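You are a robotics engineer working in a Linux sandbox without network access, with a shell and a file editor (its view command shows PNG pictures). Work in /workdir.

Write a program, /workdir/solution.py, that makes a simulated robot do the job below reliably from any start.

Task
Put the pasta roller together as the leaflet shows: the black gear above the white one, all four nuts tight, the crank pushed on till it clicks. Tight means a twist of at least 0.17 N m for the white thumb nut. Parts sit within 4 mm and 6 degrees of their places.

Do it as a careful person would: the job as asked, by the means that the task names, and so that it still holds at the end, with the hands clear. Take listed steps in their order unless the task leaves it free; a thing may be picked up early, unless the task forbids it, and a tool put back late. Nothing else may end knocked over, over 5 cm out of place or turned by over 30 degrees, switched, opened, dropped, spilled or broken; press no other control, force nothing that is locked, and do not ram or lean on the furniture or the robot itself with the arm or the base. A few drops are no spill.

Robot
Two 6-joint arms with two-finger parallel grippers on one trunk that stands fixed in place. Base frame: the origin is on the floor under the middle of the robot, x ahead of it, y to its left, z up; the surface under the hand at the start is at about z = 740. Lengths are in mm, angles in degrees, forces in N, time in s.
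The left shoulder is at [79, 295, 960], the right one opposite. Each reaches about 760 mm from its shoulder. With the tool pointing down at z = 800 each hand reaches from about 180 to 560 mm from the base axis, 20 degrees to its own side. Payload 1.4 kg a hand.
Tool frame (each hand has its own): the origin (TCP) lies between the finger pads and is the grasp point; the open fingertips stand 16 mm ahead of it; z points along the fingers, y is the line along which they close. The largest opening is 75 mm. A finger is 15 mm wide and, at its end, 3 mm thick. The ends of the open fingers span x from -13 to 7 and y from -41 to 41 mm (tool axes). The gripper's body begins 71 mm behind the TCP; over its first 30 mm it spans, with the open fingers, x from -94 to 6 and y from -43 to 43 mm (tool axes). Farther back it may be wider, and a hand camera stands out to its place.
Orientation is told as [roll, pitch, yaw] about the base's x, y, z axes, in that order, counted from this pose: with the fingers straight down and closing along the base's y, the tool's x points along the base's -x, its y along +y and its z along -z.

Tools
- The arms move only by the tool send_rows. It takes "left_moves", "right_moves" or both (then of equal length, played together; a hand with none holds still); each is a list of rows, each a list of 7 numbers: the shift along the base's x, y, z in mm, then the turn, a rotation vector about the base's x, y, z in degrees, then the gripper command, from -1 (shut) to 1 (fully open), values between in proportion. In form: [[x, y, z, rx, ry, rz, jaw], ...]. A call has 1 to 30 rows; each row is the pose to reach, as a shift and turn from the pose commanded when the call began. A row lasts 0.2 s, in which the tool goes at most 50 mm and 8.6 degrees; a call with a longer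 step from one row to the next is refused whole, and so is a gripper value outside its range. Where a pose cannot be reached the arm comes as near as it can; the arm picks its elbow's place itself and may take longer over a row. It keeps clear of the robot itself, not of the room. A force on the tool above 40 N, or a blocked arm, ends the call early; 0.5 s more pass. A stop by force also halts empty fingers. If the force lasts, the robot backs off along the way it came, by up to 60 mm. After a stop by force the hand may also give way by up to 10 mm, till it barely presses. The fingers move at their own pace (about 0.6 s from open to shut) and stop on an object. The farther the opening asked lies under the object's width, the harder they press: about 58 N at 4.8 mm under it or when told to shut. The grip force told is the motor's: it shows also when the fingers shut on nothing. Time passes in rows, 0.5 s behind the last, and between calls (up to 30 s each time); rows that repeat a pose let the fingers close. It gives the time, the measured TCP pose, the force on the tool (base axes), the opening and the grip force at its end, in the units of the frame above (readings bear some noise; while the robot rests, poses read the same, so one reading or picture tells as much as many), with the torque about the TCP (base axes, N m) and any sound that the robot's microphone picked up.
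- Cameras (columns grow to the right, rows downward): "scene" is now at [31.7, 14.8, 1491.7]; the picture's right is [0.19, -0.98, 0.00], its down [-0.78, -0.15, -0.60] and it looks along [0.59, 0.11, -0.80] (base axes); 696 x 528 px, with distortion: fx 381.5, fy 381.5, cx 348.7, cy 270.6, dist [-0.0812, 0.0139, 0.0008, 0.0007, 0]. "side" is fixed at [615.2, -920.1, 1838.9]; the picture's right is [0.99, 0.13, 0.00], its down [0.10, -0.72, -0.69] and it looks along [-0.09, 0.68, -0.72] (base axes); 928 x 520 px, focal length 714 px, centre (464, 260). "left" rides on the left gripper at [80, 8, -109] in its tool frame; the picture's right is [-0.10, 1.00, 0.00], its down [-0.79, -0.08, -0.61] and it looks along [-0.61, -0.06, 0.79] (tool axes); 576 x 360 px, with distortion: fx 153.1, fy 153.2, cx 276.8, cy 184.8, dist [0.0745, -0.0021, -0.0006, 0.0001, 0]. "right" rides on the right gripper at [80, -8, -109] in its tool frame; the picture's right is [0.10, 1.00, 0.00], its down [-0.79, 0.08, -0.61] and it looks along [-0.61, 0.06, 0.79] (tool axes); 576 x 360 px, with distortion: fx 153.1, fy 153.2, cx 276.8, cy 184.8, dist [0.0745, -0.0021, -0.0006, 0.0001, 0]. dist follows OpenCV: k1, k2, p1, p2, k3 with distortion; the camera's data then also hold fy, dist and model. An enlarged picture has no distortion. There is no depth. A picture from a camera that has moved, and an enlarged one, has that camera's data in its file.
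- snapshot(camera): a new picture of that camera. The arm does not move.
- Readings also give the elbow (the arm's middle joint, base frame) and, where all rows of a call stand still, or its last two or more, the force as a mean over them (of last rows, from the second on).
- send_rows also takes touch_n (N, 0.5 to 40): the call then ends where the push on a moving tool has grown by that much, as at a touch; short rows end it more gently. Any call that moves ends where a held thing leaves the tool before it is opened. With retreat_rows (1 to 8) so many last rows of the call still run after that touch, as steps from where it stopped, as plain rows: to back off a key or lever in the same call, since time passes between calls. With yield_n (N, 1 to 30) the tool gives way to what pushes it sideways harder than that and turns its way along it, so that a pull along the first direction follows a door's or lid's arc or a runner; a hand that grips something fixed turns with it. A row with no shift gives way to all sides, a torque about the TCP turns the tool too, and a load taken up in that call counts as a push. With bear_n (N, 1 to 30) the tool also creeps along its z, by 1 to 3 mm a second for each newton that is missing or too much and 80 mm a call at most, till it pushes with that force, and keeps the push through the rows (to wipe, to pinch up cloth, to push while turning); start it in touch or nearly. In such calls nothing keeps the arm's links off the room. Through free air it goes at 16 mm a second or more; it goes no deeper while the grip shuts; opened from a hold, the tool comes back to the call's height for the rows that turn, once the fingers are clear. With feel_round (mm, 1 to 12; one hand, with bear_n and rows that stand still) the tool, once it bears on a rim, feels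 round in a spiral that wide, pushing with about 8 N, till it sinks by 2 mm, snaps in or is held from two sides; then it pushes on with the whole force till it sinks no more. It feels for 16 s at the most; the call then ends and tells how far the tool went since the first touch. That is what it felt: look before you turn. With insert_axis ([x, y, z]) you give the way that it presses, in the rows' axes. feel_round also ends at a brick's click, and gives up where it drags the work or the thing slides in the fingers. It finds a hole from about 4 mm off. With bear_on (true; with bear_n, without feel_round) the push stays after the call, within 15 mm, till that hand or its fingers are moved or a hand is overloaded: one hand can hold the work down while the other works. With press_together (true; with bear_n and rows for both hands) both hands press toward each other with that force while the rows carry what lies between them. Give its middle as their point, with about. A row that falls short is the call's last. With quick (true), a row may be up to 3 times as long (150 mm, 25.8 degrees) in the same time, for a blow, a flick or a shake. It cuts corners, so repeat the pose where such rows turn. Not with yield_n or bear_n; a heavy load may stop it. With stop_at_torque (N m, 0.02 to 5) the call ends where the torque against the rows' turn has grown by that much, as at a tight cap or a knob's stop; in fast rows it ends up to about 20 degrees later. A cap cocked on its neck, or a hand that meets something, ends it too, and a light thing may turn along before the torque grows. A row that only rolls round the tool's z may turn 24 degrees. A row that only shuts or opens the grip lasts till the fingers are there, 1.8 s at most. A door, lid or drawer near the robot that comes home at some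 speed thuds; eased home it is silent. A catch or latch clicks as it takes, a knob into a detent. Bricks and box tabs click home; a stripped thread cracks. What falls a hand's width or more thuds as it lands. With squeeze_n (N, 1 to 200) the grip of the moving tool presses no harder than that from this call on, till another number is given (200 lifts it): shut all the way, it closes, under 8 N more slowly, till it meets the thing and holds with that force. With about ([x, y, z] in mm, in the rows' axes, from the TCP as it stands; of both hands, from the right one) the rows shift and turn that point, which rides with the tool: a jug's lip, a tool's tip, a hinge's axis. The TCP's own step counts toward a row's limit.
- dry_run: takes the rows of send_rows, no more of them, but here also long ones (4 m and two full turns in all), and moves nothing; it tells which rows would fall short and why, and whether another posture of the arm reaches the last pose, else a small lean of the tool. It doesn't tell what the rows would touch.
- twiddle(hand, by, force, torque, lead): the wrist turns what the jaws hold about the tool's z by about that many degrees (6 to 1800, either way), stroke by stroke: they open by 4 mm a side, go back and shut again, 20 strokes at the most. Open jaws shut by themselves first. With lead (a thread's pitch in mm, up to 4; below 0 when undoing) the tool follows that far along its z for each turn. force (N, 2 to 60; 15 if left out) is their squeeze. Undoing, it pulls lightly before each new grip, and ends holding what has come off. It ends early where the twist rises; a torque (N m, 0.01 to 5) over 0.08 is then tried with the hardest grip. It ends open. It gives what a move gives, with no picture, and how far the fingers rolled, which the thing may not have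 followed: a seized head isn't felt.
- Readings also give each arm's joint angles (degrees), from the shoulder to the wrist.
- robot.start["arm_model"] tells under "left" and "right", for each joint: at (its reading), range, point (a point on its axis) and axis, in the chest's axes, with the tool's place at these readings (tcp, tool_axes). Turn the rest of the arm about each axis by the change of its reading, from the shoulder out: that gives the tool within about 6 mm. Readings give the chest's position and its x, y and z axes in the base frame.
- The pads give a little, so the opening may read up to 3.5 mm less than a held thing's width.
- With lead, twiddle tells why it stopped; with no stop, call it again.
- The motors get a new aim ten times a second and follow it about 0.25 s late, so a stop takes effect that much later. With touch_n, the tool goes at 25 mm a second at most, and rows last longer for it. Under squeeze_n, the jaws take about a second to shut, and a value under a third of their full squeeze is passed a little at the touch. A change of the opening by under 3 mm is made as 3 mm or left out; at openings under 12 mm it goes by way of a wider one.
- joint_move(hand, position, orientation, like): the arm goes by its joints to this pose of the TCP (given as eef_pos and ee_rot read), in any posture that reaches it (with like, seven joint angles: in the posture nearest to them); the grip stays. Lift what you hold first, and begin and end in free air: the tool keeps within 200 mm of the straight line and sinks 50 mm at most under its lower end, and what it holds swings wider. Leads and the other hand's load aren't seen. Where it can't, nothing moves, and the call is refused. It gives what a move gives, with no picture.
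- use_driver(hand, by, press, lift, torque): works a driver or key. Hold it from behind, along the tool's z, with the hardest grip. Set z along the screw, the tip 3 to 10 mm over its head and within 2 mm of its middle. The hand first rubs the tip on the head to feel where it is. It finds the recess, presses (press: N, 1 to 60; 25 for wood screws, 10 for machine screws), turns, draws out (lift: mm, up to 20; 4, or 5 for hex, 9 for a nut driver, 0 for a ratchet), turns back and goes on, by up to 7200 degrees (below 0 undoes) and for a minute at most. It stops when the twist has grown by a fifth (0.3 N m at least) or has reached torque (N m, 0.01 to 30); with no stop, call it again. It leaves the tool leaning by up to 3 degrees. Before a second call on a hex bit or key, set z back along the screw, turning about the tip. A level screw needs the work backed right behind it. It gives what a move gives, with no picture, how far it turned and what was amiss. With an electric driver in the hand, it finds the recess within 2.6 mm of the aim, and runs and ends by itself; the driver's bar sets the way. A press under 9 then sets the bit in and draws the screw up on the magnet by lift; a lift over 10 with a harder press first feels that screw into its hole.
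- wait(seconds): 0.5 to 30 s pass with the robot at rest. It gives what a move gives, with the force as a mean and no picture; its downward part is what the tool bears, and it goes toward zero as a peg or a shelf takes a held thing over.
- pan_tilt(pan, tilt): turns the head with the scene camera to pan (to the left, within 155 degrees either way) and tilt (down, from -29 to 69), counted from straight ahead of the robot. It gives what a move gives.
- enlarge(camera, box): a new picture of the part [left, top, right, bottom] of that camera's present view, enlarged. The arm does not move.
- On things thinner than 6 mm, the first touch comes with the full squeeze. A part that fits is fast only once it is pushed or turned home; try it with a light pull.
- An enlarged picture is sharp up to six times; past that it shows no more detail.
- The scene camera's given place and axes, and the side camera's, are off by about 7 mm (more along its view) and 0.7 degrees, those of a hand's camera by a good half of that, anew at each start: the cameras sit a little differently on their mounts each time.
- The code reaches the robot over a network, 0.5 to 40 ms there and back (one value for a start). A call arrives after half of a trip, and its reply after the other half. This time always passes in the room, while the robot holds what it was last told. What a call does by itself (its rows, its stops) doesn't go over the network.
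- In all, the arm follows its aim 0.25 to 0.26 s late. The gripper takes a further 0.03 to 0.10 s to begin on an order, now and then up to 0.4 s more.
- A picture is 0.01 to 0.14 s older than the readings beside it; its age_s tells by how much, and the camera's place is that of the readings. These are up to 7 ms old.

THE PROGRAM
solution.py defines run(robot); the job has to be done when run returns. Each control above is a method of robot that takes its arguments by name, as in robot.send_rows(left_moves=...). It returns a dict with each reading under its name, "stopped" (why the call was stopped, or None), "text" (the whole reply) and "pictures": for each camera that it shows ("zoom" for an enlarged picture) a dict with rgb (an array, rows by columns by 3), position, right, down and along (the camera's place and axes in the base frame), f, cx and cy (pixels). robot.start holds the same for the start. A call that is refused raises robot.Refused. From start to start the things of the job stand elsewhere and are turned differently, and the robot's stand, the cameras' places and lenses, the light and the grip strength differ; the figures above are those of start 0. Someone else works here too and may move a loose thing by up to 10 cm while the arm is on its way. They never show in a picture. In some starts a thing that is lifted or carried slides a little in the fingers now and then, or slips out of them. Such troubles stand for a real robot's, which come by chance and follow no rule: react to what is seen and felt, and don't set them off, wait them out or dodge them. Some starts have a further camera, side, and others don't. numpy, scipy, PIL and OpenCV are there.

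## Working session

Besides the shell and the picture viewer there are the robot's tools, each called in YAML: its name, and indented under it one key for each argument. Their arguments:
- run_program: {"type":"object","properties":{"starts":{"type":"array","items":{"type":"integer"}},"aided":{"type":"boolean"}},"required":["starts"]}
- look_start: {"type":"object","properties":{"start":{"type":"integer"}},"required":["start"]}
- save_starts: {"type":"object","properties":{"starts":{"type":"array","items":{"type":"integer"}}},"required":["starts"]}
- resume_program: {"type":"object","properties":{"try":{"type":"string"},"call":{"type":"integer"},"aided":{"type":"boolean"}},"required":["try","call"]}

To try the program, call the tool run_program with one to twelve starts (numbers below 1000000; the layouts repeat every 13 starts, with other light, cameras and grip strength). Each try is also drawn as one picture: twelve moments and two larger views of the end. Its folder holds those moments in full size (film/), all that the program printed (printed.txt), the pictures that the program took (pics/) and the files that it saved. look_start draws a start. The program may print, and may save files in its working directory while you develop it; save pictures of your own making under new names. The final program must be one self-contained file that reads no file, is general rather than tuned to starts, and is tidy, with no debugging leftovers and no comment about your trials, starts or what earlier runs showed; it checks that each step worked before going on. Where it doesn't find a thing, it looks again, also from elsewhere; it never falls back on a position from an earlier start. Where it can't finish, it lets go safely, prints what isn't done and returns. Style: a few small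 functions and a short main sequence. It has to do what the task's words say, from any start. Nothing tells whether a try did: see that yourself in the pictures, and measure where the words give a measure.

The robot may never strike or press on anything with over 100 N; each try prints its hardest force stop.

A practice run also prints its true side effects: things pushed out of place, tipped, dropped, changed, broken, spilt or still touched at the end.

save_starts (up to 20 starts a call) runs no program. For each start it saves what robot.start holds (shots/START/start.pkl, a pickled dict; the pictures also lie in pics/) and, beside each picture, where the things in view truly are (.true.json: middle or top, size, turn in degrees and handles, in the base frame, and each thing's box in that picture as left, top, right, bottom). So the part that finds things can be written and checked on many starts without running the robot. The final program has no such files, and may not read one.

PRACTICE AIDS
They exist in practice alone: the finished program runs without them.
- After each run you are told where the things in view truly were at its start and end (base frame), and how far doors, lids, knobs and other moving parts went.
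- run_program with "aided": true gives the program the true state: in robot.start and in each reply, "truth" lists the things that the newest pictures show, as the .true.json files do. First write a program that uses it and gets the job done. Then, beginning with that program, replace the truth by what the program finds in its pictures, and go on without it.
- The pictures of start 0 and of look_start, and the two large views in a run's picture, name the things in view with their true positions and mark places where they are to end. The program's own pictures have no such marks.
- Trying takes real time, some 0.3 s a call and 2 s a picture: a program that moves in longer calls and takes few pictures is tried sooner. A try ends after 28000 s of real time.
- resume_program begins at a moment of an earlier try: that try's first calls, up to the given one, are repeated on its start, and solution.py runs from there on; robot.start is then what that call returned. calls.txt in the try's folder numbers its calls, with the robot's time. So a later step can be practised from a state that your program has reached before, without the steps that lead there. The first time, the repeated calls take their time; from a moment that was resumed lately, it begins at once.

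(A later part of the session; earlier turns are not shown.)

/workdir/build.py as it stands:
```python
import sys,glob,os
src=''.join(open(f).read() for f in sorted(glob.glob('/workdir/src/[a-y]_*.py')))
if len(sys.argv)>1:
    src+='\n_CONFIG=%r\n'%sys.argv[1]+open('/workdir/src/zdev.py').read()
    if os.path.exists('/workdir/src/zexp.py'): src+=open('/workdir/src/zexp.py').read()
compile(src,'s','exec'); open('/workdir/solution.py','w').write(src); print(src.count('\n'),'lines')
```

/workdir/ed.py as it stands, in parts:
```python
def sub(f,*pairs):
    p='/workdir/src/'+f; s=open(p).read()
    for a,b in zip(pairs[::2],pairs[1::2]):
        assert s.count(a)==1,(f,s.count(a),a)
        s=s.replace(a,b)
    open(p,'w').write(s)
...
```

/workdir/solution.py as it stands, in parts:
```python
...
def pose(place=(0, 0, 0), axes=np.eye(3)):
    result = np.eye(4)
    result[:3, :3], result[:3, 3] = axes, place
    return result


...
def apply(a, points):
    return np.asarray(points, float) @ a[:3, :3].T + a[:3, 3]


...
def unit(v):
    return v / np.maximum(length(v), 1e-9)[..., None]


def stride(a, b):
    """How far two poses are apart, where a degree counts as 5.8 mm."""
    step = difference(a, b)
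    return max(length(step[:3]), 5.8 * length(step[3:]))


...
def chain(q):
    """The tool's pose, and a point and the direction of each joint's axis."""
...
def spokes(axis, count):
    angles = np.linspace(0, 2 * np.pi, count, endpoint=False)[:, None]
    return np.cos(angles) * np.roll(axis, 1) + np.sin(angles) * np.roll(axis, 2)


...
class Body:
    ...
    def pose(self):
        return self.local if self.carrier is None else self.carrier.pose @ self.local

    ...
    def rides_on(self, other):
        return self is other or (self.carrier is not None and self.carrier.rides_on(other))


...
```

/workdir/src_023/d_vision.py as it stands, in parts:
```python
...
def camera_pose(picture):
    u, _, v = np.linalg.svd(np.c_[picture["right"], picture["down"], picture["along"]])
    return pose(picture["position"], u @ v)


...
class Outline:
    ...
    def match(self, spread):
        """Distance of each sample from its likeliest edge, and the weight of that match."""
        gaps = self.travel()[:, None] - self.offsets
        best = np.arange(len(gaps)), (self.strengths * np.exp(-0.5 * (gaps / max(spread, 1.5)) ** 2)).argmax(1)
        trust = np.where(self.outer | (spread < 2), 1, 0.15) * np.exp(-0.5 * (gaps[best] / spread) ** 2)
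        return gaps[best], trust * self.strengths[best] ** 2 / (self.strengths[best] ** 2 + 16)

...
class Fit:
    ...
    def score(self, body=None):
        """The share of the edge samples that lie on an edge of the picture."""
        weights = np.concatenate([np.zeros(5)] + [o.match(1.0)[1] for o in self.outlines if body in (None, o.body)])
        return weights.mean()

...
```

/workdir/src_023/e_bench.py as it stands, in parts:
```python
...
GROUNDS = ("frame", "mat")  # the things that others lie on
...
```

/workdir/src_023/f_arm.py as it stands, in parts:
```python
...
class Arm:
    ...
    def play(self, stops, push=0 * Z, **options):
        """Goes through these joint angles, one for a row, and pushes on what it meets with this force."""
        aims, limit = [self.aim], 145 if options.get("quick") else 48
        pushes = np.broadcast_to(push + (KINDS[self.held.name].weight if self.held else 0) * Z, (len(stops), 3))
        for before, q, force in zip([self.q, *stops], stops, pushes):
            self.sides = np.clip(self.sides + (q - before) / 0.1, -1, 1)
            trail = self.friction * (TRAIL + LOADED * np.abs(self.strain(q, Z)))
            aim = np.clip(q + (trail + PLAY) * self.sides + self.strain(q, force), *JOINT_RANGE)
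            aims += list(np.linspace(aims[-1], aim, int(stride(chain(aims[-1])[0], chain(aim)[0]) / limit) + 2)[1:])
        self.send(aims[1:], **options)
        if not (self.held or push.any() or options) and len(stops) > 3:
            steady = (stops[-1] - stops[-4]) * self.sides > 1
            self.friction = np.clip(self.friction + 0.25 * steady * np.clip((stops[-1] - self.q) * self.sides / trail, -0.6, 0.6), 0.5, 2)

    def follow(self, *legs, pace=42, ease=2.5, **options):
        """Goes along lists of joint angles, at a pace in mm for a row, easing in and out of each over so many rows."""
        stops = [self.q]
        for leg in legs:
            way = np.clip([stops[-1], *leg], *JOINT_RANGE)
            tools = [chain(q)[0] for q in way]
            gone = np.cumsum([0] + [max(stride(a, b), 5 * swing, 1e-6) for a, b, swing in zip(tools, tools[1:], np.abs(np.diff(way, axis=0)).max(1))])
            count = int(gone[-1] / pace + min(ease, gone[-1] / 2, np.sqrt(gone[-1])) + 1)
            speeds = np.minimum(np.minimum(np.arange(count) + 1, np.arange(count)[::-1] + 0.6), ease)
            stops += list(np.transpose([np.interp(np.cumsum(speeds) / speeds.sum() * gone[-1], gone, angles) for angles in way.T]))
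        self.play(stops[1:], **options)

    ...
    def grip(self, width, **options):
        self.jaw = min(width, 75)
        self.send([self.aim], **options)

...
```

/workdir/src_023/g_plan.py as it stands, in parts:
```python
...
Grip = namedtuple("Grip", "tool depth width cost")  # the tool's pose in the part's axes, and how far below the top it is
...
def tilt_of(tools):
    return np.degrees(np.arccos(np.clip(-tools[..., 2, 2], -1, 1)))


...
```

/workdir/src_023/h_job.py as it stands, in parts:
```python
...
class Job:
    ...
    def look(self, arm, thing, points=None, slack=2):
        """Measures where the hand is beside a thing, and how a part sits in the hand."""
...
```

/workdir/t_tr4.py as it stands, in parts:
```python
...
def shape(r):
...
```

```bash
cd /workdir && cat src/a_kin.py src/b_shape.py src/c_parts.py
```

```text
"""Puts the pasta roller together, in the order of the leaflet.

The head's camera finds the parts by their edges. The hands' cameras measure where each hand truly is and how
a part sits in it. Lengths are in mm and angles in degrees; a pose is a 4 x 4 matrix.
"""
from collections import namedtuple
from contextlib import suppress
from functools import cached_property, lru_cache, partial
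from itertools import combinations, product

import cv2
import numpy as np
from scipy.linalg import block_diag
from scipy.ndimage import maximum_filter
from scipy.spatial import ConvexHull
from scipy.spatial.transform import Rotation

X, Y, Z = np.eye(3)
SIGNS = (-1, 1)
TABLE_Z = 740


class Setback(Exception):
    """A step did not work, and may be tried again."""


# ---------------------------------------------------------------- poses

def turn(vector):
    return cv2.Rodrigues(np.radians(np.asarray(vector, float)))[0]


def turn_of(matrix):
    return Rotation.from_matrix(matrix[:3, :3]).as_rotvec(degrees=True)


def pose(place=(0, 0, 0), axes=np.eye(3)):
    result = np.eye(4)
    result[:3, :3], result[:3, 3] = axes, place
    return result


def turned(vector):
    return pose(axes=turn(vector))


def inverse(a):
    return pose(-a[:3, :3].T @ a[:3, 3], a[:3, :3].T)


def apply(a, points):
    return np.asarray(points, float) @ a[:3, :3].T + a[:3, 3]


def difference(a, b):
    """Shift and turn that lead from pose a to pose b, in the axes of a."""
    step = inverse(a) @ b
    return np.r_[step[:3, 3], turn_of(step)]


def nudged(a, step):
    return a @ pose(step[:3], turn(step[3:]))


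def length(v):
    return np.linalg.norm(v, axis=-1)


def unit(v):
    return v / np.maximum(length(v), 1e-9)[..., None]


def stride(a, b):
    """How far two poses are apart, where a degree counts as 5.8 mm."""
    step = difference(a, b)
    return max(length(step[:3]), 5.8 * length(step[3:]))


def between(a, b, step):
    """Poses on the straight way from a to b, without a."""
    count = int(stride(a, b) / step) + 1
    return [nudged(a, difference(a, b) * k / count) for k in range(1, count + 1)]


# ---------------------------------------------------------------- an arm's kinematics, from its shoulder

DOWN = np.diag([-1.0, 1.0, -1.0])
SHOULDERS = {side: np.array([60, 300 * side, 960]) for side in SIGNS}
UPPER_ARM, FOREARM, WRIST, HAND = 264.0, np.array([245.0, 0, 60]), 74.0, np.array([44.0, 0, 166.3])
JOINT_RANGE = np.array([[-100, -60, 25.3, -87, -87, -117], [100, 117, 174, 87, 87, 117]])


def joints_for(tools):
    """Joint angles that give these tool poses, or come as near as the arm is long."""
    axes = tools[..., :3, :3] @ DOWN
    x, y, z = np.moveaxis(tools[..., :3, 3] - tools[..., :3, :3] @ HAND, -1, 0)
    swing = np.arctan2(y, x)
    cos, sin = np.cos(swing)[..., None], np.sin(swing)[..., None]
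    outward, sideways = cos * axes[..., 0, :] + sin * axes[..., 1, :], cos * axes[..., 1, :] - sin * axes[..., 0, :]
    pitch = np.arctan2(outward[..., 2], axes[..., 2, 2])
    out, up, fore = np.hypot(x, y) - 20 + WRIST * np.sin(pitch), z + WRIST * np.cos(pitch), length(FOREARM)
    cosine = np.clip((out ** 2 + up ** 2 - UPPER_ARM ** 2 - fore ** 2) / (2 * UPPER_ARM * fore), -1, 0.98)
    bend = np.arccos(cosine)
    shoulder = np.arctan2(out, up) - np.arctan2(fore * np.sin(bend), UPPER_ARM + fore * cosine)
    elbow = bend + np.arctan2(FOREARM[2], FOREARM[0])
    lean, roll = -np.arcsin(np.clip(sideways[..., 2], -1, 1)), np.arctan2(sideways[..., 0], sideways[..., 1])
    return np.degrees(np.stack([swing, shoulder, elbow, pitch - shoulder - elbow + np.pi, lean, roll], -1))


def chain(q):
    """The tool's pose, and a point and the direction of each joint's axis."""
    links = [(0 * Z, Z, q[0]), (20 * X, Y, q[1]), (UPPER_ARM * Z, Y, q[2] - 90),
             (FOREARM, Y, q[3] - 90), (-WRIST * Z, X, q[4]), (0 * Z, Z, q[5])]
    at, points, axes = np.eye(4), [], []
    for offset, axis, angle in links:
        at = at @ pose(offset, turn(axis * angle))
        points.append(at[:3, 3])
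        axes.append(at[:3, :3] @ axis)
    return at @ pose(DOWN @ HAND, DOWN), np.array(points), np.array(axes)


def raised(q, rise):
    """Joint angles with the hand so much higher, drawn in and tilted as far as the arm needs that."""
    tool, outward = chain(q)[0], turn(q[0] * Z) @ X
    tries = joints_for(np.array([pose(max(rise, 0) * Z - back * outward) @ tool for back in range(0, 150, 3)]))
    return np.clip(tries[(tries[:, 2] > min(q[2], 40) - 0.1).argmax()], *JOINT_RANGE)


# ---------------------------------------------------------------- shapes and bodies

def spokes(axis, count):
    angles = np.linspace(0, 2 * np.pi, count, endpoint=False)[:, None]
    return np.cos(angles) * np.roll(axis, 1) + np.sin(angles) * np.roll(axis, 2)


class Shape:
    """A union of convex solids, with points sampled along its edges."""

    def __init__(self, step):
        self.step, self.solids, self.corners = step, [], []
        self.samples = []  # rows: point, direction, radius (on the axis of something round), 1 on a hole's rim

    def line(self, a, b, radius=0.0):
        a, b = np.asarray(a, float), np.asarray(b, float)
        count = int(length(b - a) / self.step + 0.44)
        for share in (np.arange(count) + 0.5) / max(count, 1):
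            for way in SIGNS if radius else (1,):
                self.samples.append([*(a + share * (b - a)), *(way * unit(b - a)), radius, 0])

    def ring(self, centre, axis, radius, hole=False):
        for spoke in spokes(axis, max(12, int(6.3 * radius / self.step))):
            self.samples.append([*(centre + radius * spoke), *np.cross(axis, spoke), 0, hole])

    def hull(self, points):
        self.corners.append(np.asarray(points, float))
        self.solids.append(np.unique(ConvexHull(points).equations.round(5), axis=0))

    def loft(self, near, far, rims=(0, 1)):
        """The solid between two outlines."""
        outlines = np.array([near, far], float)
        self.hull(np.vstack(outlines))
        for k in range(len(near)):
            self.line(*outlines[:, k])
            for rim in rims:
                self.line(outlines[rim, k - 1], outlines[rim, k])

    def box(self, xs, ys, zs):
        self.loft(*[[(xs[i], ys[j], z) for i, j in ((0, 0), (0, 1), (1, 1), (1, 0))] for z in zs])
        return self

    def soft_box(self, xs, ys, zs, radius):
        """A box with rounded edges."""
        core = np.array(list(product(*[(min(span) + radius, max(span) - radius) for span in (xs, ys, zs)])))
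        bulges = unit(np.array([v for v in product((-1.0, 0, 1), repeat=3) if 0 < np.abs(v).sum() < 3]))
        self.hull((core[:, None] + radius * bulges).reshape(-1, 3))
        for a, b in combinations(core, 2):
            if np.count_nonzero(a - b) == 1:
                self.line(a, b, radius)
        return self

    def rod(self, centre, axis, ends, radius, outlined=True):
        a, b = (np.asarray(centre, float) + end * axis for end in ends)
        rim = radius * spokes(axis, 20 if radius > 6.3 else 12)
        self.hull(np.r_[a + rim, b + rim])
        if outlined:
            self.line(a, b, radius)
            self.ring(a, axis, radius)
            self.ring(b, axis, radius)
        return self

    def finish(self):
        self.planes, self.vertices = np.vstack(self.solids), np.vstack(self.corners)
        self.firsts = np.cumsum([0] + [len(solid) for solid in self.solids[:-1]])
        self.samples = np.array(self.samples).reshape(-1, 8)
        self.half = np.ptp(self.vertices, axis=0) / 2
        self.middle = self.vertices.min(0) + self.half
        skin = np.vstack([self.vertices] + [self.edges(np.array(eye))[0] for eye in product((-1e6, 1e3, 1e6), repeat=3)])
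        self.skin = skin[np.unique(skin // 3, axis=0, return_index=True)[1]]
        return self

    def edges(self, eye):
        """Edge points and their directions, as seen from this eye."""
        points, directions, radii = self.samples[:, :3], self.samples[:, 3:6], self.samples[:, 6:7]
        across = eye - points
        across -= directions * (across * directions).sum(1, keepdims=True)
        sine = np.clip(radii / np.maximum(length(across), 1e-6)[:, None], 0, 1)
        across = unit(across)
        return points + radii * (sine * across + np.sqrt(1 - sine ** 2) * np.cross(directions, across)), directions

    def distance(self, points):
        """At least how far points lie outside the shape; below 0 inside."""
        result = (np.abs(points - self.middle) - self.half).max(1)
        near = result < 60
        heights = points[near] @ self.planes[:, :3].T + self.planes[:, 3]
        result[near] = np.maximum.reduceat(heights, self.firsts, axis=1).min(1)
        return result

    def cast(self, eye, rays, margin=0.0):
        """How far each ray goes till it meets the shape (grown by the margin), and the normal there."""
        reach, normals = np.full(len(rays), np.inf), np.zeros((len(rays), 3))
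        for solid in self.solids:
            slope = solid[:, :3] @ rays.T
            slope[np.abs(slope) < 1e-9] = 1e-9
            crossing = (margin - solid[:, :3] @ eye - solid[:, 3])[:, None] / slope
            entering = np.where(slope < 0, crossing, 0)
            enter = entering.max(0)
            hit = np.flatnonzero((enter < np.where(slope > 0, crossing, np.inf).min(0)) & (enter < reach))
            reach[hit], normals[hit] = enter[hit], solid[entering[:, hit].argmax(0), :3]
        return reach, normals


class Body:
    """A shape at a pose, which is counted from its carrier if it has one."""

    def __init__(self, shape, at, carrier=None, name=""):
        self.shape, self.local, self.carrier, self.name = shape, at, carrier, name

    @property
    def pose(self):
        return self.local if self.carrier is None else self.carrier.pose @ self.local

    @property
    def middle(self):
        return apply(self.pose, self.shape.middle)

    @property
    def vertices(self):
        return apply(self.pose, self.shape.vertices)

    def put_on(self, carrier):
        at = self.pose
        self.carrier, self.local = carrier, at if carrier is None else inverse(carrier.pose) @ at

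    def rides_on(self, other):
        return self is other or (self.carrier is not None and self.carrier.rides_on(other))


def clearance(bodies, others):
    """About how near the bodies come to the others, up to 20 mm; below 0 where they overlap."""
    least = 20
    for pair in product(bodies, others):
        for a, b in (pair, pair[::-1]):
            to_a = inverse(a.pose) @ b.pose
            if (np.abs(apply(to_a, b.shape.middle) - a.shape.middle)
                    - a.shape.half - np.abs(to_a[:3, :3]) @ b.shape.half).max() > least:
                break
            least = min(least, a.shape.distance(apply(to_a, b.shape.skin)).min())
    return least


# ---------------------------------------------------------------- the parts and the hand
# Each part has x along the rollers, toward the crank, and z up, as it sits in the finished machine.

def frame_shape():
    s = Shape(3).soft_box((-99.6, 99.6), (-92.7, 92.7), (4.2, 13.6), 2.8)
    s.hull(list(product((-80, 80), (-75, 75), (0, 5))))
    for a in SIGNS:
        s.box((a * 72.05, a * 87.9), (-10.6, 10.6), (13.6, 46.1))
        s.box((a * 55.8, a * 58.6), (-26.7, 26.7), (13.6, 17.9))
        s.box((-55.8, 55.8), (a * 23.9, a * 26.7), (13.6, 17.9))
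    for a, b in product(SIGNS, SIGNS):
        post = ((10.6, 13.6), (45.8, 13.6), (35.9, 115), (12.2, 115), (10.6, 111.2))
        s.loft(*[[(a * x, b * y, z) for y, z in post] for x in (72.05, 87.9)])
        s.rod((a * 80, b * 25, 0), Z, (115, 137), 2.85)
        for xs in ((54.2, 57.1), (61.8, 64.7)):
            s.box(a * np.array(xs), (b * 31.3, b * 88.7), (13.6, 22.1))
        for ys in ((31.3, 34.2), (85.8, 88.7)):
            s.box((a * 57.1, a * 61.8), b * np.array(ys), (13.6, 22.1))
    return s.finish()


def tray_shape():
    """The wall's cut gives how far out and how high: the rim's two edges, the middle of the rounded foot, and the rest."""
    s, cut = Shape(2), ((2.7, 20), (5.35, 20), (1.35, 4), (5.35, 4), (4.2, 1.15), (1.35, 0), (2.7, 3))
    cuts = [[np.sign(spoke) * (49.85, 17.8, 0) + out * spoke + z * Z for out, z in cut] for spoke in spokes(Z, 12) @ turn(15 * Z)]
    for before, after in zip(cuts, cuts[1:] + cuts[:1]):
        s.hull(before + after)
        for a, b, radius in zip(before, after, (0, 0, 4)):
            s.line(a, b, radius)
    s.hull(list(product((-50, 50), (-18, 18), (0, 3))))
    return s.finish()


def table_shape():
    s = Shape(2.5).box((-61, 61), (-25, 25), (56.2, 74))
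    for a in SIGNS:
        s.box((a * 58.1, a * 61), (-25, 25), (0, 56.2))
    return s.finish()


def block_shape():
    s = Shape(1.5).box((-11.6, 11.6), (-6.3, 6.3), (0, 21))
    for b in SIGNS:
        s.box((-8.6, 8.6), (b * 6.3, b * 10.05), (0, 34))
        for a in SIGNS:
            s.box((a * 8.6, a * 11.6), (b * 6.3, b * 14), (0, 34))
    return s.finish()


def roller_shape(shaft_end):
    s = Shape(2).rod(0 * X, X, (-66.9, 66.9), 16).rod(0 * X, X, (-95.3, shaft_end), 6)
    return s.rod(0 * X, X, (-104, -95.3), 17, outlined=False).finish()


def bridge_shape():
    s = Shape(1.5).box((-8.85, 8.85), (-36.9, 36.9), (0.1, 10))
    for b in SIGNS:
        s.ring(np.array([0, b * 25.05, 10]), Z, 3.75, hole=True)
    return s.finish()


def nut_shape():
    s = Shape(0.8).rod(0 * Z, Z, (5.3, 16), 11.65).rod(0 * Z, Z, (0, 5.3), 7, outlined=False)
    for z in (0, 16):
        s.ring(z * Z, Z, 3.18, hole=True)
    return s.finish()


def crank_shape():
    """The bore opens at the origin, and the arm points along y."""
    s = Shape(1.5).rod(0 * X, X, (0, 24.7), 10.95).box((17.1, 23.9), (0, 66.6), (-5.6, 5.6))
    s.ring(0 * X, X, 6.2, hole=True)
    s.rod(60.7 * Y, X, (26, 72), 11, outlined=False)
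    s.line((32, 60.7, 0), (68, 60.7, 0), 11)
    s.ring(np.array([72, 60.7, 0]), X, 9.5)
    return s.finish()


def cradle_shape():
    """The bars and chocks that a roller lies on, in the roller's axes."""
    s = Shape(3)
    for xs in ((-51, -39), (39, 51)):
        for ys, top in (((-27, 27), -15.5), ((-20, -15), -7), ((15, 20), -7)):
            s.hull(list(product(xs, ys, (-20.5, top))))
    return s.finish()


def finger_shape(side):
    """In the tool's axes, with the pad at y = 0. A cut gives z, the two edges' x and the two faces' y."""
    cuts = [(16, 7, -3, 0, 2.9), (13.5, 7, -6, -0.2, 3.5), (-11.3, 7.4, -28, 0.8, 7.8), (-48, 7.6, -61.4, 3.1, 23),
            (-52, 7.6, -94, 3.3, 24), (-68, 7.6, -94, 3.3, 24)]
    cuts = [[(x, side * y, z) for x, y in ((a, inner), (a, outer), (b, outer), (b, inner))]
            for z, a, b, inner, outer in cuts]
    s = Shape(2)
    for k in range(3):
        s.loft(cuts[k], cuts[k + 1], rims=() if k else (0,))
    s.hull(np.vstack(cuts[3:]))
    return s.finish()


FINGERS = [finger_shape(side) for side in SIGNS]
CRADLE = cradle_shape()
PALM = Shape(6).box((-94, 7), (-45, 45), (-92, -66)).finish()
MOTOR = Shape(12).rod(-44 * X, Z, (-260, -92), 42).finish()
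CAMERA_MOUNT = Shape(6).box((-15, 85), (-14, 14), (-140, -118)).box((72, 114), (-24, 24), (-148, -104)).finish()
FURNITURE = [Body(Shape(400).box((150, 950), (-550, 750), (-300, 0)).finish(), pose(TABLE_Z * Z)),
             Body(Shape(20).box((-100, 178), (-450, 450), (0, 138)).finish(), pose(TABLE_Z * Z))]


def hand_bodies(tool, opening):
    """Fingers, palm, wrist and camera mount, riding on the tool."""
    fingers = [Body(shape, pose(side * opening / 2 * Y), tool) for shape, side in zip(FINGERS, SIGNS)]
    return fingers + [Body(shape, pose(), tool) for shape in (PALM, MOTOR, CAMERA_MOUNT)]


# rests: the ways it can lie (a turn from upright), each with the turn about the vertical after which it looks the same
# twins: the turns that leave it as good as before
# pinches: where it can be held (middle, closing axis, width), the first ones being those to fit it by
# weight: in N; tipping: the turn after which it falls from its side onto its foot
Kind = namedtuple("Kind", "shape count rests twins pinches weight tipping", defaults=((), (), 0, 0))
UPRIGHT, HALF_TURNS = (0, 0, 0), [0 * Z, 180 * Z]
ROLLS = [angle * X for angle in range(-60, 61, 20)]
KINDS = {
    "frame": Kind(frame_shape(), 1, {UPRIGHT: 180}, [0 * Z], [((a * 80, -27, 66), X, 16) for a in SIGNS]),
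    "mat": Kind(Shape(5).soft_box((-150, 150), (-135, 135), (0, 8), 3.8).finish(), 2, {UPRIGHT: 180}),
    "feed table": Kind(table_shape(), 2, {UPRIGHT: 180, (90, 0, 0): 360}, HALF_TURNS,
                       [((x, 0, 66), Y, 50) for x in (0, -25, 25)] + [((a * 59.5, 0, 25), X, 3) for a in SIGNS], 0.8, 78),
    "black roller": Kind(roller_shape(111.5), 1, {UPRIGHT: 360}, ROLLS, [((x, 0, 0), Y, 32) for x in (0, -15, 15)], 3.5),
    "white roller": Kind(roller_shape(93.8), 1, {UPRIGHT: 360}, ROLLS, [((x, 0, 0), Y, 32) for x in (0, -15, 15)], 3.5),
    "tray": Kind(tray_shape(), 1, {UPRIGHT: 180}, HALF_TURNS,
                 [((x, 0, 15), Y, 46) for x in (0, -20, 20, -35, 35)] + [((a * 54, 0, 15), X, 2) for a in SIGNS]),
    "crank": Kind(crank_shape(), 1, {UPRIGHT: 360, (180, 0, 0): 360}, [angle * X for angle in range(0, 360, 30)],
                  [((20.5, y, 0), X, 7) for y in (24, 32)], 0.5),
    "bridge": Kind(bridge_shape(), 2, {UPRIGHT: 180, (0, 90, 0): 180}, HALF_TURNS,
                   [((0, y, 6), X, 18) for y in (0, -13, 13, -20, 20, -27, 27)] + [((0, 0, 5), Z, 10)], 0.5, 50),
    "block": Kind(block_shape(), 4, {UPRIGHT: 180, (90, 0, 0): 360, (0, 90, 0): 360, (180, 0, 0): 180}, HALF_TURNS,
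                  [((0, 0, 22), X, 23), ((0, 0, 22), Y, 28)], 0.9, 75),
    "nut": Kind(nut_shape(), 4, {UPRIGHT: 1, (180, 0, 0): 1, (90, 0, 0): 360}, [a * Z for a in range(0, 360, 30)],
                [((0, 0, 11), spoke, 23.5) for spoke in spokes(Z, 12)[:6]], 0, 75),
}
```

```bash
cd /workdir && cat src/e_bench.py src/g_plan.py
```

```text
# ---------------------------------------------------------------- the bench, as the head's camera sees it

CRADLED = 4.5  # by how much their cradles raise the rollers
GROUNDS = ("frame", "mat")  # the things that others lie on
PLACES = [(x, y) for x in (590, 310) for y in (400, 130, -140, -340, 600)]
Area = namedtuple("Area", "view centre reach")


def around(centre, reach):
    return centre + list(product((-reach, reach), (-reach, reach), (0, 70)))


def stance(shape, rest, spin):
    """The pose of a shape that lies in this way with its middle over the origin."""
    at = turned(spin * Z) @ turned(rest) @ pose(-shape.middle)
    return pose(-apply(at, shape.vertices)[:, 2].min() * Z) @ at


def lain(body, floor):
    """The pose of a body once it has come to lie flat on the floor."""
    tilt = np.cross(max([*body.pose[:3, :3].T, *-body.pose[:3, :3].T], key=Z.dot), Z)
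    at = pose(body.middle) @ turned(unit(tilt) * np.degrees(np.arcsin(length(tilt)))) @ pose(-body.middle) @ body.pose
    return pose((floor - apply(at, body.shape.vertices)[:, 2].min()) * Z) @ at


def overturned(body):
    return body.pose @ pose(2 * body.shape.middle * Z, turn(180 * X))


def looks_red(view, body, others=()):
    insides = apply(body.pose, np.vstack([(corners + corners.mean(0)) / 2 for corners in body.shape.corners]))
    red, green, blue = view.sample(view.project(insides)).T
    shown = ~np.any([view.hidden(insides, other, 0) for other in others], axis=0)
    return np.sum(np.sign(red - np.maximum(1.6 * green, 3.5 * green - 2.5 * blue)) * shown) > 0


def colours_match(view, body):
    """Whether only the frame is red, and a roller shows teeth of its colour at the right end."""
    if "roller" not in body.name:
        return body.name == "frame" or not looks_red(view, body)
    rings = [apply(body.pose, x * X + 17 * spokes(X, 80)) for x in (-100, 0, 100)]
    gear, drum, bare = (np.log(view.sample(view.project(ring)).sum(1) + 30) for ring in rings)
    toothed = np.percentile(np.abs(np.diff(gear)), 65) > 1.3 * np.percentile(np.abs(np.diff(bare)), 65)
    return toothed and (np.median(gear) < np.median(drum) - 0.5) == ("black" in body.name)


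def telling_matches(view, body, others):
    """How well those edges show that a body has only as it stands, and those that it would have only on its head."""
    ways = body, Body(body.shape, overturned(body))
    this, that = (Fit([view], [way], {way: lying(way, 1, 2, 2)}, others).refine((2, 1)).outlines[0] for way in ways)
    apart = length(this.pixels()[:, None] - that.pixels()) > 1.3 * view.scale(body.middle)
    return this.match(1.0)[1][apart.all(1)], that.match(1.0)[1][apart.all(0)]


class Bench:
    """The things on the table."""

    def __init__(self, robot):
        robot.pan_tilt(pan=10, tilt=55)
        picture = robot.snapshot(camera="scene")["pictures"]["scene"]
        self.robot, self.things, self.doubted, self.strays = robot, [], [], []
        self.whole = View(picture, Body(None, camera_pose(picture), name="scene"))

    def all(self, name):
        return [thing for thing in self.things if thing.name == name]

    def nearest(self, name, point):
        return min(self.all(name), key=lambda thing: length(thing.middle - point))

    def floor(self, point):
        """The height of the table, the mat or the machine below this point."""
        supports = [thing for thing in self.things if thing.name in GROUNDS or thing.carrier in self.things]
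        falls = [thing.shape.cast(apply(inverse(thing.pose), point), -thing.pose[2:3, :3])[0][0] for thing in supports]
        return max([TABLE_Z] + [point[2] - fall for fall in falls])

    def footing(self, body):
        """The points of the floor below a thing's four corners."""
        corners = apply(body.pose, body.shape.middle + 1.05 * body.shape.half * list(product(SIGNS, repeat=3)))
        return np.array([[x, y, TABLE_Z if body.name in GROUNDS else self.floor([x, y, z + 12])]
                         for x, y, z in sorted(corners, key=Z.dot)[:4]])

    def leeway(self, body, shift, spin):
        return lying(body, shift, spin, min(np.ptp(self.footing(body)[:, 2]), 10))

    def area(self, place, reach, height=4):
        """A view of what lies so high over the table around a place."""
        centre = np.array([*place[:2], TABLE_Z + height])
        return Area(self.whole.enlarged(self.robot, around(centre, reach + 30), 0), centre, reach)

    def placings(self, view, name, at):
        """How a thing that shows at this pose may truly lie: flat, or leaning over an edge."""
        body = Body(KINDS[name].shape, at, name=name)
        sight, foot = body.middle - view.camera.pose[:3, 3], body.vertices[:, 2].min()
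        floor = TABLE_Z if name in GROUNDS else self.floor([*body.middle[:2], foot + 15]) + CRADLED * ("roller" in name)
        body.local = pose(sight / sight[2] * (floor - foot)) @ at
        footing = self.footing(body)
        if not 2 < np.ptp(footing[:, 2]) < 25:
            return [body]
        normal = np.linalg.svd(footing - footing.mean(0))[2][2]
        middle = body.middle + sight / sight[2] * (footing[:, 2].mean() - floor)
        lean = pose(middle, turn(np.degrees(np.cross(Z, normal / normal[2])))) @ pose(-body.middle)
        return [body, Body(body.shape, lean @ body.pose, name=name)]

    def candidate(self, view, body, known):
        """Fits a thing to the view; gives how well it shows by edges of its own, and the thing."""
        fit = Fit([view], [body], {body: self.leeway(body, 4, 2.5)}, self.things).seek()
        if not (fit.outlines and colours_match(view, body)):
            return 0, body
        outline, = fit.outlines
        u, v = np.clip(outline.origins, 0, view.size - 1).astype(int).T
        own = np.sum(1 - known[outline.bins, v, u]) / max(len(Outline(view, body).points), 1)
        doubts = sum(thing.name == body.name and length(thing.middle - body.middle) < 6 for thing in self.doubted)
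        return outline.support() * min(1, own / 0.7) * view.shows(body.vertices).mean() - 0.1 * max(doubts - 1, 0), body

    def find(self, name, areas, least, toppled=False):
        """Adds the missing things of a kind that show at least so well in these areas."""
        kind, candidates, found = KINDS[name], [], []
        rests = kind.rests if toppled else [UPRIGHT]
        stances = [stance(kind.shape, rest, spin) for rest in rests for spin in range(0, kind.rests[rest], 6)]
        for area in areas:
            known = known_edges(area.view, self.things)
            poses = guesses(*area, known, kind.shape, stances, 6 if name in GROUNDS else 20)
            candidates += [self.candidate(area.view, body, known) for at in poses for body in self.placings(area.view, name, at)]
        for score, body in sorted(candidates, key=lambda candidate: -candidate[0]):
            rivals = [thing for thing in self.things if (thing.name in GROUNDS if name in GROUNDS else thing.name not in ("mat", "cradle"))]
            apart = all(length(body.middle - rival.middle) > 1.5 * body.shape.half[:2].min() for rival in rivals)
            if name in self.missing() and score > least and apart and clearance([body], rivals) > -2:
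                found.append(body)
                self.things.append(body)
        return found

    def missing(self):
        return [name for name, kind in KINDS.items() if len(self.all(name)) < kind.count]

    def survey(self):
        """Finds the frame and the mats, sets the camera right by them, and then finds the parts."""
        self.things.clear()
        overview, areas = self.whole.enlarged(self.robot, list(product((250, 750), (-400, 650), [TABLE_Z])), 0), []
        for name in GROUNDS:
            found = self.find(name, [Area(overview, np.array([500, y, TABLE_Z]), 200) for y in (-170, 130, 430)], 0.45)
            if not found:
                raise Setback(f"no {name} to be seen")
            areas += [self.area(thing.middle, 145) for thing in found]
            loose = {self.whole.camera: leeway([5, 5, 10, 0.7, 0.7, 0.7]), **{t: lying(t, 30, 5) for t in self.things}}
            Fit([area.view for area in areas], self.things, loose).refine((8, 5, 3, 1.8, 1.0))
        self.complete(areas[1:])
        for roller in self.all("white roller") + self.all("black roller"):
            mat = self.nearest("mat", roller.middle)
            self.things.append(Body(CRADLE, inverse(mat.pose) @ roller.pose, mat, "cradle"))

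    def complete(self, areas, toppled=False):
        """Looks for the missing things in these areas, and then all over the table and on top of the machine.
        Those that show best are taken first."""
        for least in (0.68, 0.57, 0.5):
            if least < 0.55 and self.missing():
                areas = [self.area(place, 150) for place in PLACES] + [self.area(frame.middle, 110, 88) for frame in self.all("frame")]
            for name in self.missing():
                for thing in self.find(name, areas, least, toppled):
                    if toppled:
                        self.look_closer(thing)

    def look_closer(self, thing):
        """Finds a thing anew in a close view, which tells best how it lies."""
        area = self.area(thing.middle, max(length(thing.shape.half), 40), thing.vertices[:, 2].min() - TABLE_Z)
        self.things.remove(thing)
        found = self.find(thing.name, [area], 0.45, True)
        self.things += [] if found else [thing]
        self.strays += found or [thing]

    def find_again(self, thing):
        """Looks for a large thing around the place where it was last."""
        self.things.remove(thing)
        for body in self.find(thing.name, [self.area(thing.middle, 170, 0)], 0.45):
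            thing.local = min([body.pose @ turned(twin) for twin in HALF_TURNS], key=lambda twin: stride(twin, thing.pose))
            self.things.remove(body)
        self.things.append(thing)

    def review(self, doubtful):
        """Forgets the loose things that no longer lie where they did; gives the areas that it looked at."""
        areas = []
        for thing in [thing for thing in self.things if not thing.carrier]:
            if all(length((thing.middle - area.centre)[:2]) > 130 for area in areas):
                areas.append(self.area(thing.middle, 145))
            nearest = min(areas, key=lambda area: length(thing.middle - area.centre))
            gone = Fit([nearest.view], [thing], {thing: self.leeway(thing, 3, 2)}, self.things).seek().score() < 0.5
            if thing.name not in GROUNDS and (gone or thing is doubtful):
                self.things.remove(thing)
                self.doubted += [thing] * (thing is doubtful)
            elif gone:
                self.find_again(thing)
        return areas


# ---------------------------------------------------------------- choosing how to take a part

TIP = 16  # how far the fingertips stand ahead of the grasp point
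LEANS = range(-30, 31, 6)
SPOTS = [np.array([x, y, TABLE_Z]) for x, y in [(310, -320), (310, -210), (302, -92), (320, 300), (320, 400), (310, 500)]]
Grip = namedtuple("Grip", "tool depth width cost")  # the tool's pose in the part's axes, and how far below the top it is
Move = namedtuple("Move", "part arm grip goal cost")


def tilt_of(tools):
    return np.degrees(np.arccos(np.clip(-tools[..., 2, 2], -1, 1)))


def opening(width, taking):
    return min(width + (14 + 0.2 * width if taking else 6), 75)


def grips(part, pinches, leans=(0,), most_tilt=52):
    """The ways to take a part from above, with the fingertips clear of what it lies on."""
    floor, top, found = part.vertices[:, 2].min() + 1.5, part.vertices[:, 2].max() - 4, []
    for (rank, (middle, axis, width)), way, roll in product(enumerate(pinches), SIGNS, range(-174, 181, 6)):
        ahead = turn(roll * axis) @ unit(np.cross(axis, np.cross(axis, Z + 1e-6 * X)))
        square = pose(middle, np.c_[np.cross(way * axis, ahead), way * axis, ahead])
        for lean in leans if tilt_of(part.pose @ square) < most_tilt else ():
            tool = square @ turned(lean * X)
            at = part.pose @ tool
            spread, shut = (apply(at, list(product((-3, 7), (-half, half), [TIP])))[:, 2] for half in (width / 2 + 8, width / 2))
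            least, most = max((spread.min() - floor) / at[2, 2], 0), (shut.max() - top) / at[2, 2]
            found += [Grip(tool @ pose(-back * Z), max(top - at[2, 3] - back, 0), width, 0.5 * tilt_of(at) + rank + 2 * abs(lean) + 0.4 * back)
                      for back in np.arange(least, min(max(least, 12) + 0.1, most), 4) if tilt_of(at) < most_tilt]
    return found


def reach_cost(arm, tools):
    """How awkward these poses are for an arm; infinite where it can't reach them."""
    q = arm.joints_at(tools)
    spare = np.minimum(q - JOINT_RANGE[0], JOINT_RANGE[1] - q) - [0, 0, 7, 1, 1, 1]
    cost = np.maximum(1 - spare / [10, 10, 25, 5, 10, 8], 0) @ [10, 10, 16, 8, 10, 8]
    return np.where(spare.min(-1) < 0, np.inf, cost)


def move_costs(arms, at, ways, goals, entry):
    """For each arm, goal and grip, how awkward it is to bring a part from this pose down into the goal."""
    tools = np.array([grip.tool for grip in ways])
    takes, puts = at @ tools, np.array(goals)[:, None] @ tools
    plain = [grip.cost for grip in ways] + 0.7 * tilt_of(puts)
    ends = np.array([takes, takes @ [pose(-(30 + grip.depth) * Z) for grip in ways]]), np.array([puts, pose(entry + 15 * unit(entry)) @ puts])
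    return np.array([plain + sum(reach_cost(arm, end).max(0) for end in ends) for arm in arms])


def best_move(arms, part, ways, goals, things, entry=Z):
    """The least awkward way to bring a part to one of the goals, with room for the hand; None if there is none."""
    if not (ways and goals):
        return None
    costs, best, least = move_costs(arms, part.pose, ways, goals, entry), None, np.inf
    others = FURNITURE + [thing for thing in things if thing is not part]

    @lru_cache(None)
    def room(k, goal=None):
        at = part.pose if goal is None else goals[goal]
        hand = hand_bodies(Body(None, at @ ways[k].tool), opening(ways[k].width, goal is None))
        return min(clearance(hand, others), clearance(hand if goal is None else hand[2:], [Body(part.shape, at)]))

    for index in np.argsort(costs, axis=None)[:3000]:
        arm, goal, k = np.unravel_index(index, costs.shape)
        if costs.flat[index] >= least:
            break
        if room(k) > 0.8 and room(k, goal) > 0.8:
            cost = costs.flat[index] + 1.5 * max(5 - room(k), 5 - room(k, goal), 0)
            if cost < least:
                best, least = Move(part, arms[arm], ways[k], goals[goal], cost), cost
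    return best


def is_toppled(part):
    return KINDS[part.name].tipping > 0 and part.pose[2, 2] < 0.5


def fitting_grips(part):
    return grips(part, KINDS[part.name].pinches, most_tilt=3 if part.name == "nut" else 52)


def direct_move(arms, part, goals, things, entry):
    """The way to take a part straight to its place, if there is one."""
    return None if is_toppled(part) else best_move(arms, part, fitting_grips(part), goals, things, entry)


def free_stands(part, rest, others):
    """The part as it would lie in this way on the free spots."""
    stands = [Body(part.shape, pose(spot) @ stance(part.shape, rest, spin), name=part.name)
              for spot, spin in product(SPOTS, range(0, 360, 30))]
    return [stand for stand in stands if clearance([stand], others) > 15]


def staging_move(arms, part, rest, onward_grips, goals, things, entry=Z):
    """A good way to lay a part on a free spot from where it can be taken straight to one of the goals."""
    others, moves = [thing for thing in things if thing is not part], {}
    ways, stands = grips(part, KINDS[part.name].pinches, LEANS), free_stands(part, rest, others)
    if not (ways and stands and goals and (onward_ways := onward_grips(stands[0]))):
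        return None
    hopes = move_costs(arms, part.pose, ways, [stand.pose for stand in stands], Z).min((0, 2))
    hopes += [move_costs(arms, stand.pose, onward_ways, goals, entry).min() + length(stand.middle - part.middle) / 25 for stand in stands]
    for k in np.argsort(hopes):
        if hopes[k] < np.inf and len(moves) < 3 and (move := best_move(arms, part, ways, [stands[k].pose], things)) \
                and (onward := best_move(arms, stands[k], onward_ways, goals, others, entry)):
            moves[move.cost + onward.cost] = move
    return moves[min(moves)] if moves else None


def handier_move(arms, part, goals, things, entry):
    """A way to stand a part where it can be taken to its place."""
    kind = KINDS[part.name]
    rest = max((twin for twin in kind.twins if tuple(twin) in kind.rests), key=lambda twin: turn(twin)[2] @ part.pose[2, :3])
    return staging_move(arms, part, rest, fitting_grips, goals, things, entry)


def righting_move(arms, part, things):
    """A way to tip a toppled part so far that it falls over toward upright, or to lay it where that can be done."""
    kind, others = KINDS[part.name], [thing for thing in things if thing is not part]
    if not is_toppled(part):
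        return None
    axis = unit(np.cross(part.pose[:3, 1 if part.pose[2, 2] < -0.5 else 2], Z))
    stands = free_stands(part, turn_of(turned(kind.tipping * axis) @ lain(part, 0)), others)
    goals, square_grips = [pose(4 * Z) @ stand.pose for stand in stands], partial(grips, pinches=kind.pinches)
    return (best_move(arms, part, square_grips(part), goals, things)
            or staging_move(arms, part, turn_of(lain(part, 0)), square_grips, goals, things))


def rake_pose(arm, part):
    """The tool's pose with the fingertips behind a part, and the direction in which they stand from it."""
    sides = np.r_[part.pose[:3, :3].T, -part.pose[:3, :3].T] * (X + Y)
    outward = unit(max(sides, key=(part.middle - arm.shoulder[:3, 3]).dot))
    sideways, depth, height = np.cross(Z, outward), np.ptp(part.vertices @ outward), np.ptp(part.vertices[:, 2])
    for tilt in range(10, 51, 4):
        axes = turn(-tilt * sideways) @ np.c_[-outward, sideways, -Z]
        tips = part.middle + (depth / 2 + height * np.tan(np.radians(tilt)) + 5) * outward + (1.5 - height / 2) * Z
        tool = pose(tips, axes) @ pose((-7, 0, -TIP))
        if reach_cost(arm, tool) < 8:
            return tool, outward
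    raise Setback(f"the {part.name} is out of reach")


def rake_pull(arm, part, outward, things):
    """The shift that brings a part within easy reach, as far as the way is free."""
    others, pull = [thing for thing in things if thing is not part and thing.name != "mat"], 0 * Z
    while length((part.middle + pull - arm.shoulder[:3, 3])[:2]) > 505 and length(pull) < 130 \
            and clearance([Body(part.shape, pose(pull - 5 * outward) @ part.pose)], others) > min(15, clearance([part], others) - 2):
        pull = pull - 5 * outward
    return pull
```

```bash
cd /workdir && diff -r src src_023 -x __pycache__ && echo same; cat ed.py; sed -n 1,200p src/zdev.py | grep -n "score" 
```

```text
same
def sub(f,*pairs):
    p='/workdir/src/'+f; s=open(p).read()
    for a,b in zip(pairs[::2],pairs[1::2]):
        assert s.count(a)==1,(f,s.count(a),a)
        s=s.replace(a,b)
    open(p,'w').write(s)
def fn(f,name,new):
    """replace a def (function or method) by name"""
    import re
    p='/workdir/src/'+f; s=open(p).read()
    m=list(re.finditer(r'^( *)def '+name+r'\(',s,re.M)); assert len(m)==1,(name,len(m)); m=m[0]
    n=len(m.group(1)); e=re.compile(r'\n\n+ {0,%d}\S'%n).search(s,m.end()); end=e.start() if e else len(s.rstrip('\n'))
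    open(p,'w').write(s[:m.start()]+new.strip('\n')+s[end:] if new else s[:m.start()].rstrip('\n')+s[end:])
56:        _draw(s); log('  fit', cam, s.seen[0].name, 'f%.0f score %.2f/%.2f' % (s.views[0].f, s.score(s.seen[0]), s.score()), *[difference(p, b.local) for p, b in zip(s.priors, s.loose)], 'cpu %.1f' % (_tm.process_time() - t))
```

```bash
cd /workdir && python - <<'E'
from ed import *
sub('d_vision.py','''        """The share of the edge samples that lie on an edge of the picture."""
        weights = np.concatenate([np.zeros(5)] + [o.match(1.0)[1] for o in self.outlines if body in (None, o.body)])
''','''        """The share of the edge samples that lie on an edge of the picture: of all, or of a body with what it carries."""
        weights = np.concatenate([np.zeros(5)] + [o.match(1.0)[1] for o in self.outlines if not body or o.body.rides_on(body)])
''')
import re
for f in ('f_arm.py','h_job.py'):
    p='/workdir/src/'+f; s=open(p).read()
    s,n=re.subn(r"^ +log\('(TWIST|CONFIRM)'.*\n","",s,flags=re.M); print(f,n); open(p,'w').write(s)
E
for s in 51 52 53 54 55 56 57 58 59; do ./lg 23 $s 0 2000 | grep "CONFIRM nut" | awk '{printf "%s ", $9}'; echo; done
python build.py; grep -n "log(" solution.py; python -m pyflakes solution.py 2>&1 | head; python - <<'E'
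import ast,re
s=open('/workdir/solution.py').read(); t=ast.parse(s)
names=set()
for n in ast.walk(t):
    if isinstance(n,(ast.FunctionDef,ast.ClassDef)): names.add(n.name)
    if isinstance(n,ast.alias): names.add(n.asname or n.name)
    if isinstance(n,ast.Name) and isinstance(n.ctx,ast.Store): names.add(n.id)
    if isinstance(n,ast.Attribute) and isinstance(n.ctx,ast.Store): names.add(n.attr)
    if isinstance(n,ast.arg): names.add(n.arg)
print([n for n in names if len(re.findall(r'\b'+n+r'\b',s))<2])
print(max(len(l) for l in s.split('\n')), sorted(((n.end_lineno-n.lineno+1,n.name) for n in ast.walk(t) if isinstance(n,ast.FunctionDef)),reverse=True)[:5])
E
grep -n "told" solution.py src/z*.py *.py | head
```

```text
f_arm.py 1
h_job.py 1
0.24 0.47 -0.17 1.37 0.07 -0.88 -0.48 -0.52 
-0.82 0.13 0.24 0.18 0.38 -0.2 0.61 0.14 
0.99 1.1 -1.79 -1.79 -0.22 0.39 0.55 2.87 
-1.89 -1.67 -1.27 -1.03 -0.12 0.14 0.08 0.74 
1.02 1.43 0.59 -0.44 -0.01 -1.35 -1.14 0.58 
0.16 0.82 1.02 1.77 0.44 0.31 -0.15 0.24 
1.41 1.21 0.97 0.87 -1.25 -0.34 0.67 0.18 
0.69 0.85 -0.05 0.22 -0.16 -0.3 -0.02 -0.03 
-2.42 -0.23 -1.66 -2.32 -2.73 -0.42 0.07 0.34 
1716 lines
731:    gear, drum, bare = (np.log(view.sample(view.project(ring)).sum(1) + 30) for ring in rings)
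python3.13: No module named pyflakes
[]
180 [(22, 'best_move'), (19, 'likely_moves'), (18, 'fetch_frame'), (17, 'take'), (17, 'guesses')]
solution.py:429:        self.size, self.told = np.array(self.image.shape[1::-1]), camera_pose(picture)
solution.py:618:        """Shifts and turns in the picture that lay the outlines on its edges, told as each sample's travel."""
solution.py:429:        self.size, self.told = np.array(self.image.shape[1::-1]), camera_pose(picture)
solution.py:618:        """Shifts and turns in the picture that lay the outlines on its edges, told as each sample's travel."""
sway.py:12:            out.append((length((v.told@inverse(a.mount)-a.shoulder@chain(M[k][8])[0])[:3,3]),c))
```

```bash
cd /workdir && python - <<'E'
from ed import *
sub('d_vision.py','self.size, self.told = np.array(self.image.shape[1::-1]), camera_pose(picture)','self.size = np.array(self.image.shape[1::-1])')
E
python build.py; python - <<'E'
import ast,re
s=open('/workdir/solution.py').read(); t=ast.parse(s)
st={n.attr for n in ast.walk(t) if isinstance(n,ast.Attribute) and isinstance(n.ctx,ast.Store)}
ld={n.attr for n in ast.walk(t) if isinstance(n,ast.Attribute) and isinstance(n.ctx,ast.Load)}
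nl={n.id for n in ast.walk(t) if isinstance(n,ast.Name) and isinstance(n.ctx,ast.Load)}
print('attrs',st-ld)
print('defs',[n.name for n in ast.walk(t) if isinstance(n,(ast.FunctionDef,ast.ClassDef)) and n.name not in ld|nl])
for f in ast.walk(t):
    if isinstance(f,ast.FunctionDef):
        a={n.id for n in ast.walk(f) if isinstance(n,ast.Name) and isinstance(n.ctx,ast.Store)}|{x.arg for x in f.args.args}
        b={n.id for n in ast.walk(f) if isinstance(n,ast.Name) and isinstance(n.ctx,ast.Load)}
        if a-b-{'_'}: print(f.name,a-b-{'_'})
g={n.id for x in t.body if isinstance(x,ast.Assign) for y in x.targets for n in ast.walk(y) if isinstance(n,ast.Name)}
print('globals',g-nl)
for i,l in enumerate(s.split('\n'),1):
    if len(l)>135: print(i,len(l),l)
E
```

```text
1716 lines
attrs set()
defs ['run', '__init__', '__init__', '__init__', '__init__', '__init__', '__init__', '__init__', '__init__', '__init__']
guesses {'tally'}
likely_moves {'tally'}
let_go {'self'}
globals set()
814 140             rivals = [thing for thing in self.things if (thing.name in GROUNDS if name in GROUNDS else thing.name not in ("mat", "cradle"))]
1011 138             self.friction = np.clip(self.friction + 0.25 * steady * np.clip((stops[-1] - self.q) * self.sides / trail, -0.6, 0.6), 0.5, 2)
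1019 150             gone = np.cumsum([0] + [max(stride(a, b), 5 * swing, 1e-6) for a, b, swing in zip(tools, tools[1:], np.abs(np.diff(way, axis=0)).max(1))])
1132 143             found += [Grip(tool @ pose(-back * Z), max(top - at[2, 3] - back, 0), width, 0.5 * tilt_of(at) + rank + 2 * abs(lean) + 0.4 * back)
1150 142     ends = np.array([takes, takes @ [pose(-(30 + grip.depth) * Z) for grip in ways]]), np.array([puts, pose(entry + 15 * unit(entry)) @ puts])
1205 138     hopes += [move_costs(arms, stand.pose, onward_ways, goals, entry).min() + length(stand.middle - part.middle) / 25 for stand in stands]
1576 180         view = self.look(berth.arm, self.frame, np.vstack([apply(berth.part.pose if berth.arm.held else berth.goal.pose, berth.part.shape.vertices), mouth + 45 * spokes(Z, 8)]), 1)
```

```bash
cd /workdir && python - <<'E'
from ed import *
sub('e_bench.py','''            rivals = [thing for thing in self.things if (thing.name in GROUNDS if name in GROUNDS else thing.name not in ("mat", "cradle"))]
''','''            rivals = [thing for thing in self.things
                      if (thing.name in GROUNDS if name in GROUNDS else thing.name not in ("mat", "cradle"))]
''')
sub('f_arm.py','''            steady = (stops[-1] - stops[-4]) * self.sides > 1
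            self.friction = np.clip(self.friction + 0.25 * steady * np.clip((stops[-1] - self.q) * self.sides / trail, -0.6, 0.6), 0.5, 2)
''','''            steady, behind = (stops[-1] - stops[-4]) * self.sides > 1, (stops[-1] - self.q) * self.sides / trail
            self.friction = np.clip(self.friction + 0.25 * steady * np.clip(behind, -0.6, 0.6), 0.5, 2)
''','''            tools = [chain(q)[0] for q in way]
            gone = np.cumsum([0] + [max(stride(a, b), 5 * swing, 1e-6) for a, b, swing in zip(tools, tools[1:], np.abs(np.diff(way, axis=0)).max(1))])
''','''            tools, swings = [chain(q)[0] for q in way], np.abs(np.diff(way, axis=0)).max(1)
            gone = np.cumsum([0] + [max(stride(a, b), 5 * swing, 1e-6) for a, b, swing in zip(tools, tools[1:], swings)])
''')
sub('g_plan.py','''            found += [Grip(tool @ pose(-back * Z), max(top - at[2, 3] - back, 0), width, 0.5 * tilt_of(at) + rank + 2 * abs(lean) + 0.4 * back)
''','''            cost = 0.5 * tilt_of(at) + rank + 2 * abs(lean)
            found += [Grip(tool @ pose(-back * Z), max(top - at[2, 3] - back, 0), width, cost + 0.4 * back)
''','''    ends = np.array([takes, takes @ [pose(-(30 + grip.depth) * Z) for grip in ways]]), np.array([puts, pose(entry + 15 * unit(entry)) @ puts])
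''','''    ends = (np.array([takes, takes @ [pose(-(30 + grip.depth) * Z) for grip in ways]]),
            np.array([puts, pose(entry + 15 * unit(entry)) @ puts]))
''')
sub('h_job.py','''        view = self.look(berth.arm, self.frame, np.vstack([apply(berth.part.pose if berth.arm.held else berth.goal.pose, berth.part.shape.vertices), mouth + 45 * spokes(Z, 8)]), 1)
''','''        corners = apply(berth.part.pose if berth.arm.held else berth.goal.pose, berth.part.shape.vertices)
        view = self.look(berth.arm, self.frame, np.vstack([corners, mouth + 45 * spokes(Z, 8)]), 1)
''')
E
python build.py && grep -n "print(\|open(" solution.py; time timeout 550 python mock.py 4 2>&1 | tail -8; ls -la solution.py; tail -15 solution.py
```

```text
1720 lines
1719:        print(f"Not finished: {setback}. Still to fit: {', '.join(seat.name for seat in to_fit)}.")
calls 637 pics 80 time 998
-rw-r--r-- 1 agent agent 86965 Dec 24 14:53 solution.py
                    self.clear_hand(arm)
                    break


def run(robot):
    job, to_fit = Job(robot), list(SEATS)
    try:
        job.persist(job.get_bearings)
        job.persist(job.fetch_frame)
        while to_fit:
            job.assemble(to_fit[0])
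            del to_fit[0]
    except (Setback, robot.Refused) as setback:
        print(f"Not finished: {setback}. Still to fit: {', '.join(seat.name for seat in to_fit)}.")
    job.withdraw()
real	0m30.752s
user	0m30.784s
sys	0m0.784s
```

```bash
cd /workdir && cp -r src src_024 && cp solution.py final_024.py && md5sum solution.py
```

```text
9a0b24012730067470828d6b53d86f3c  solution.py
```

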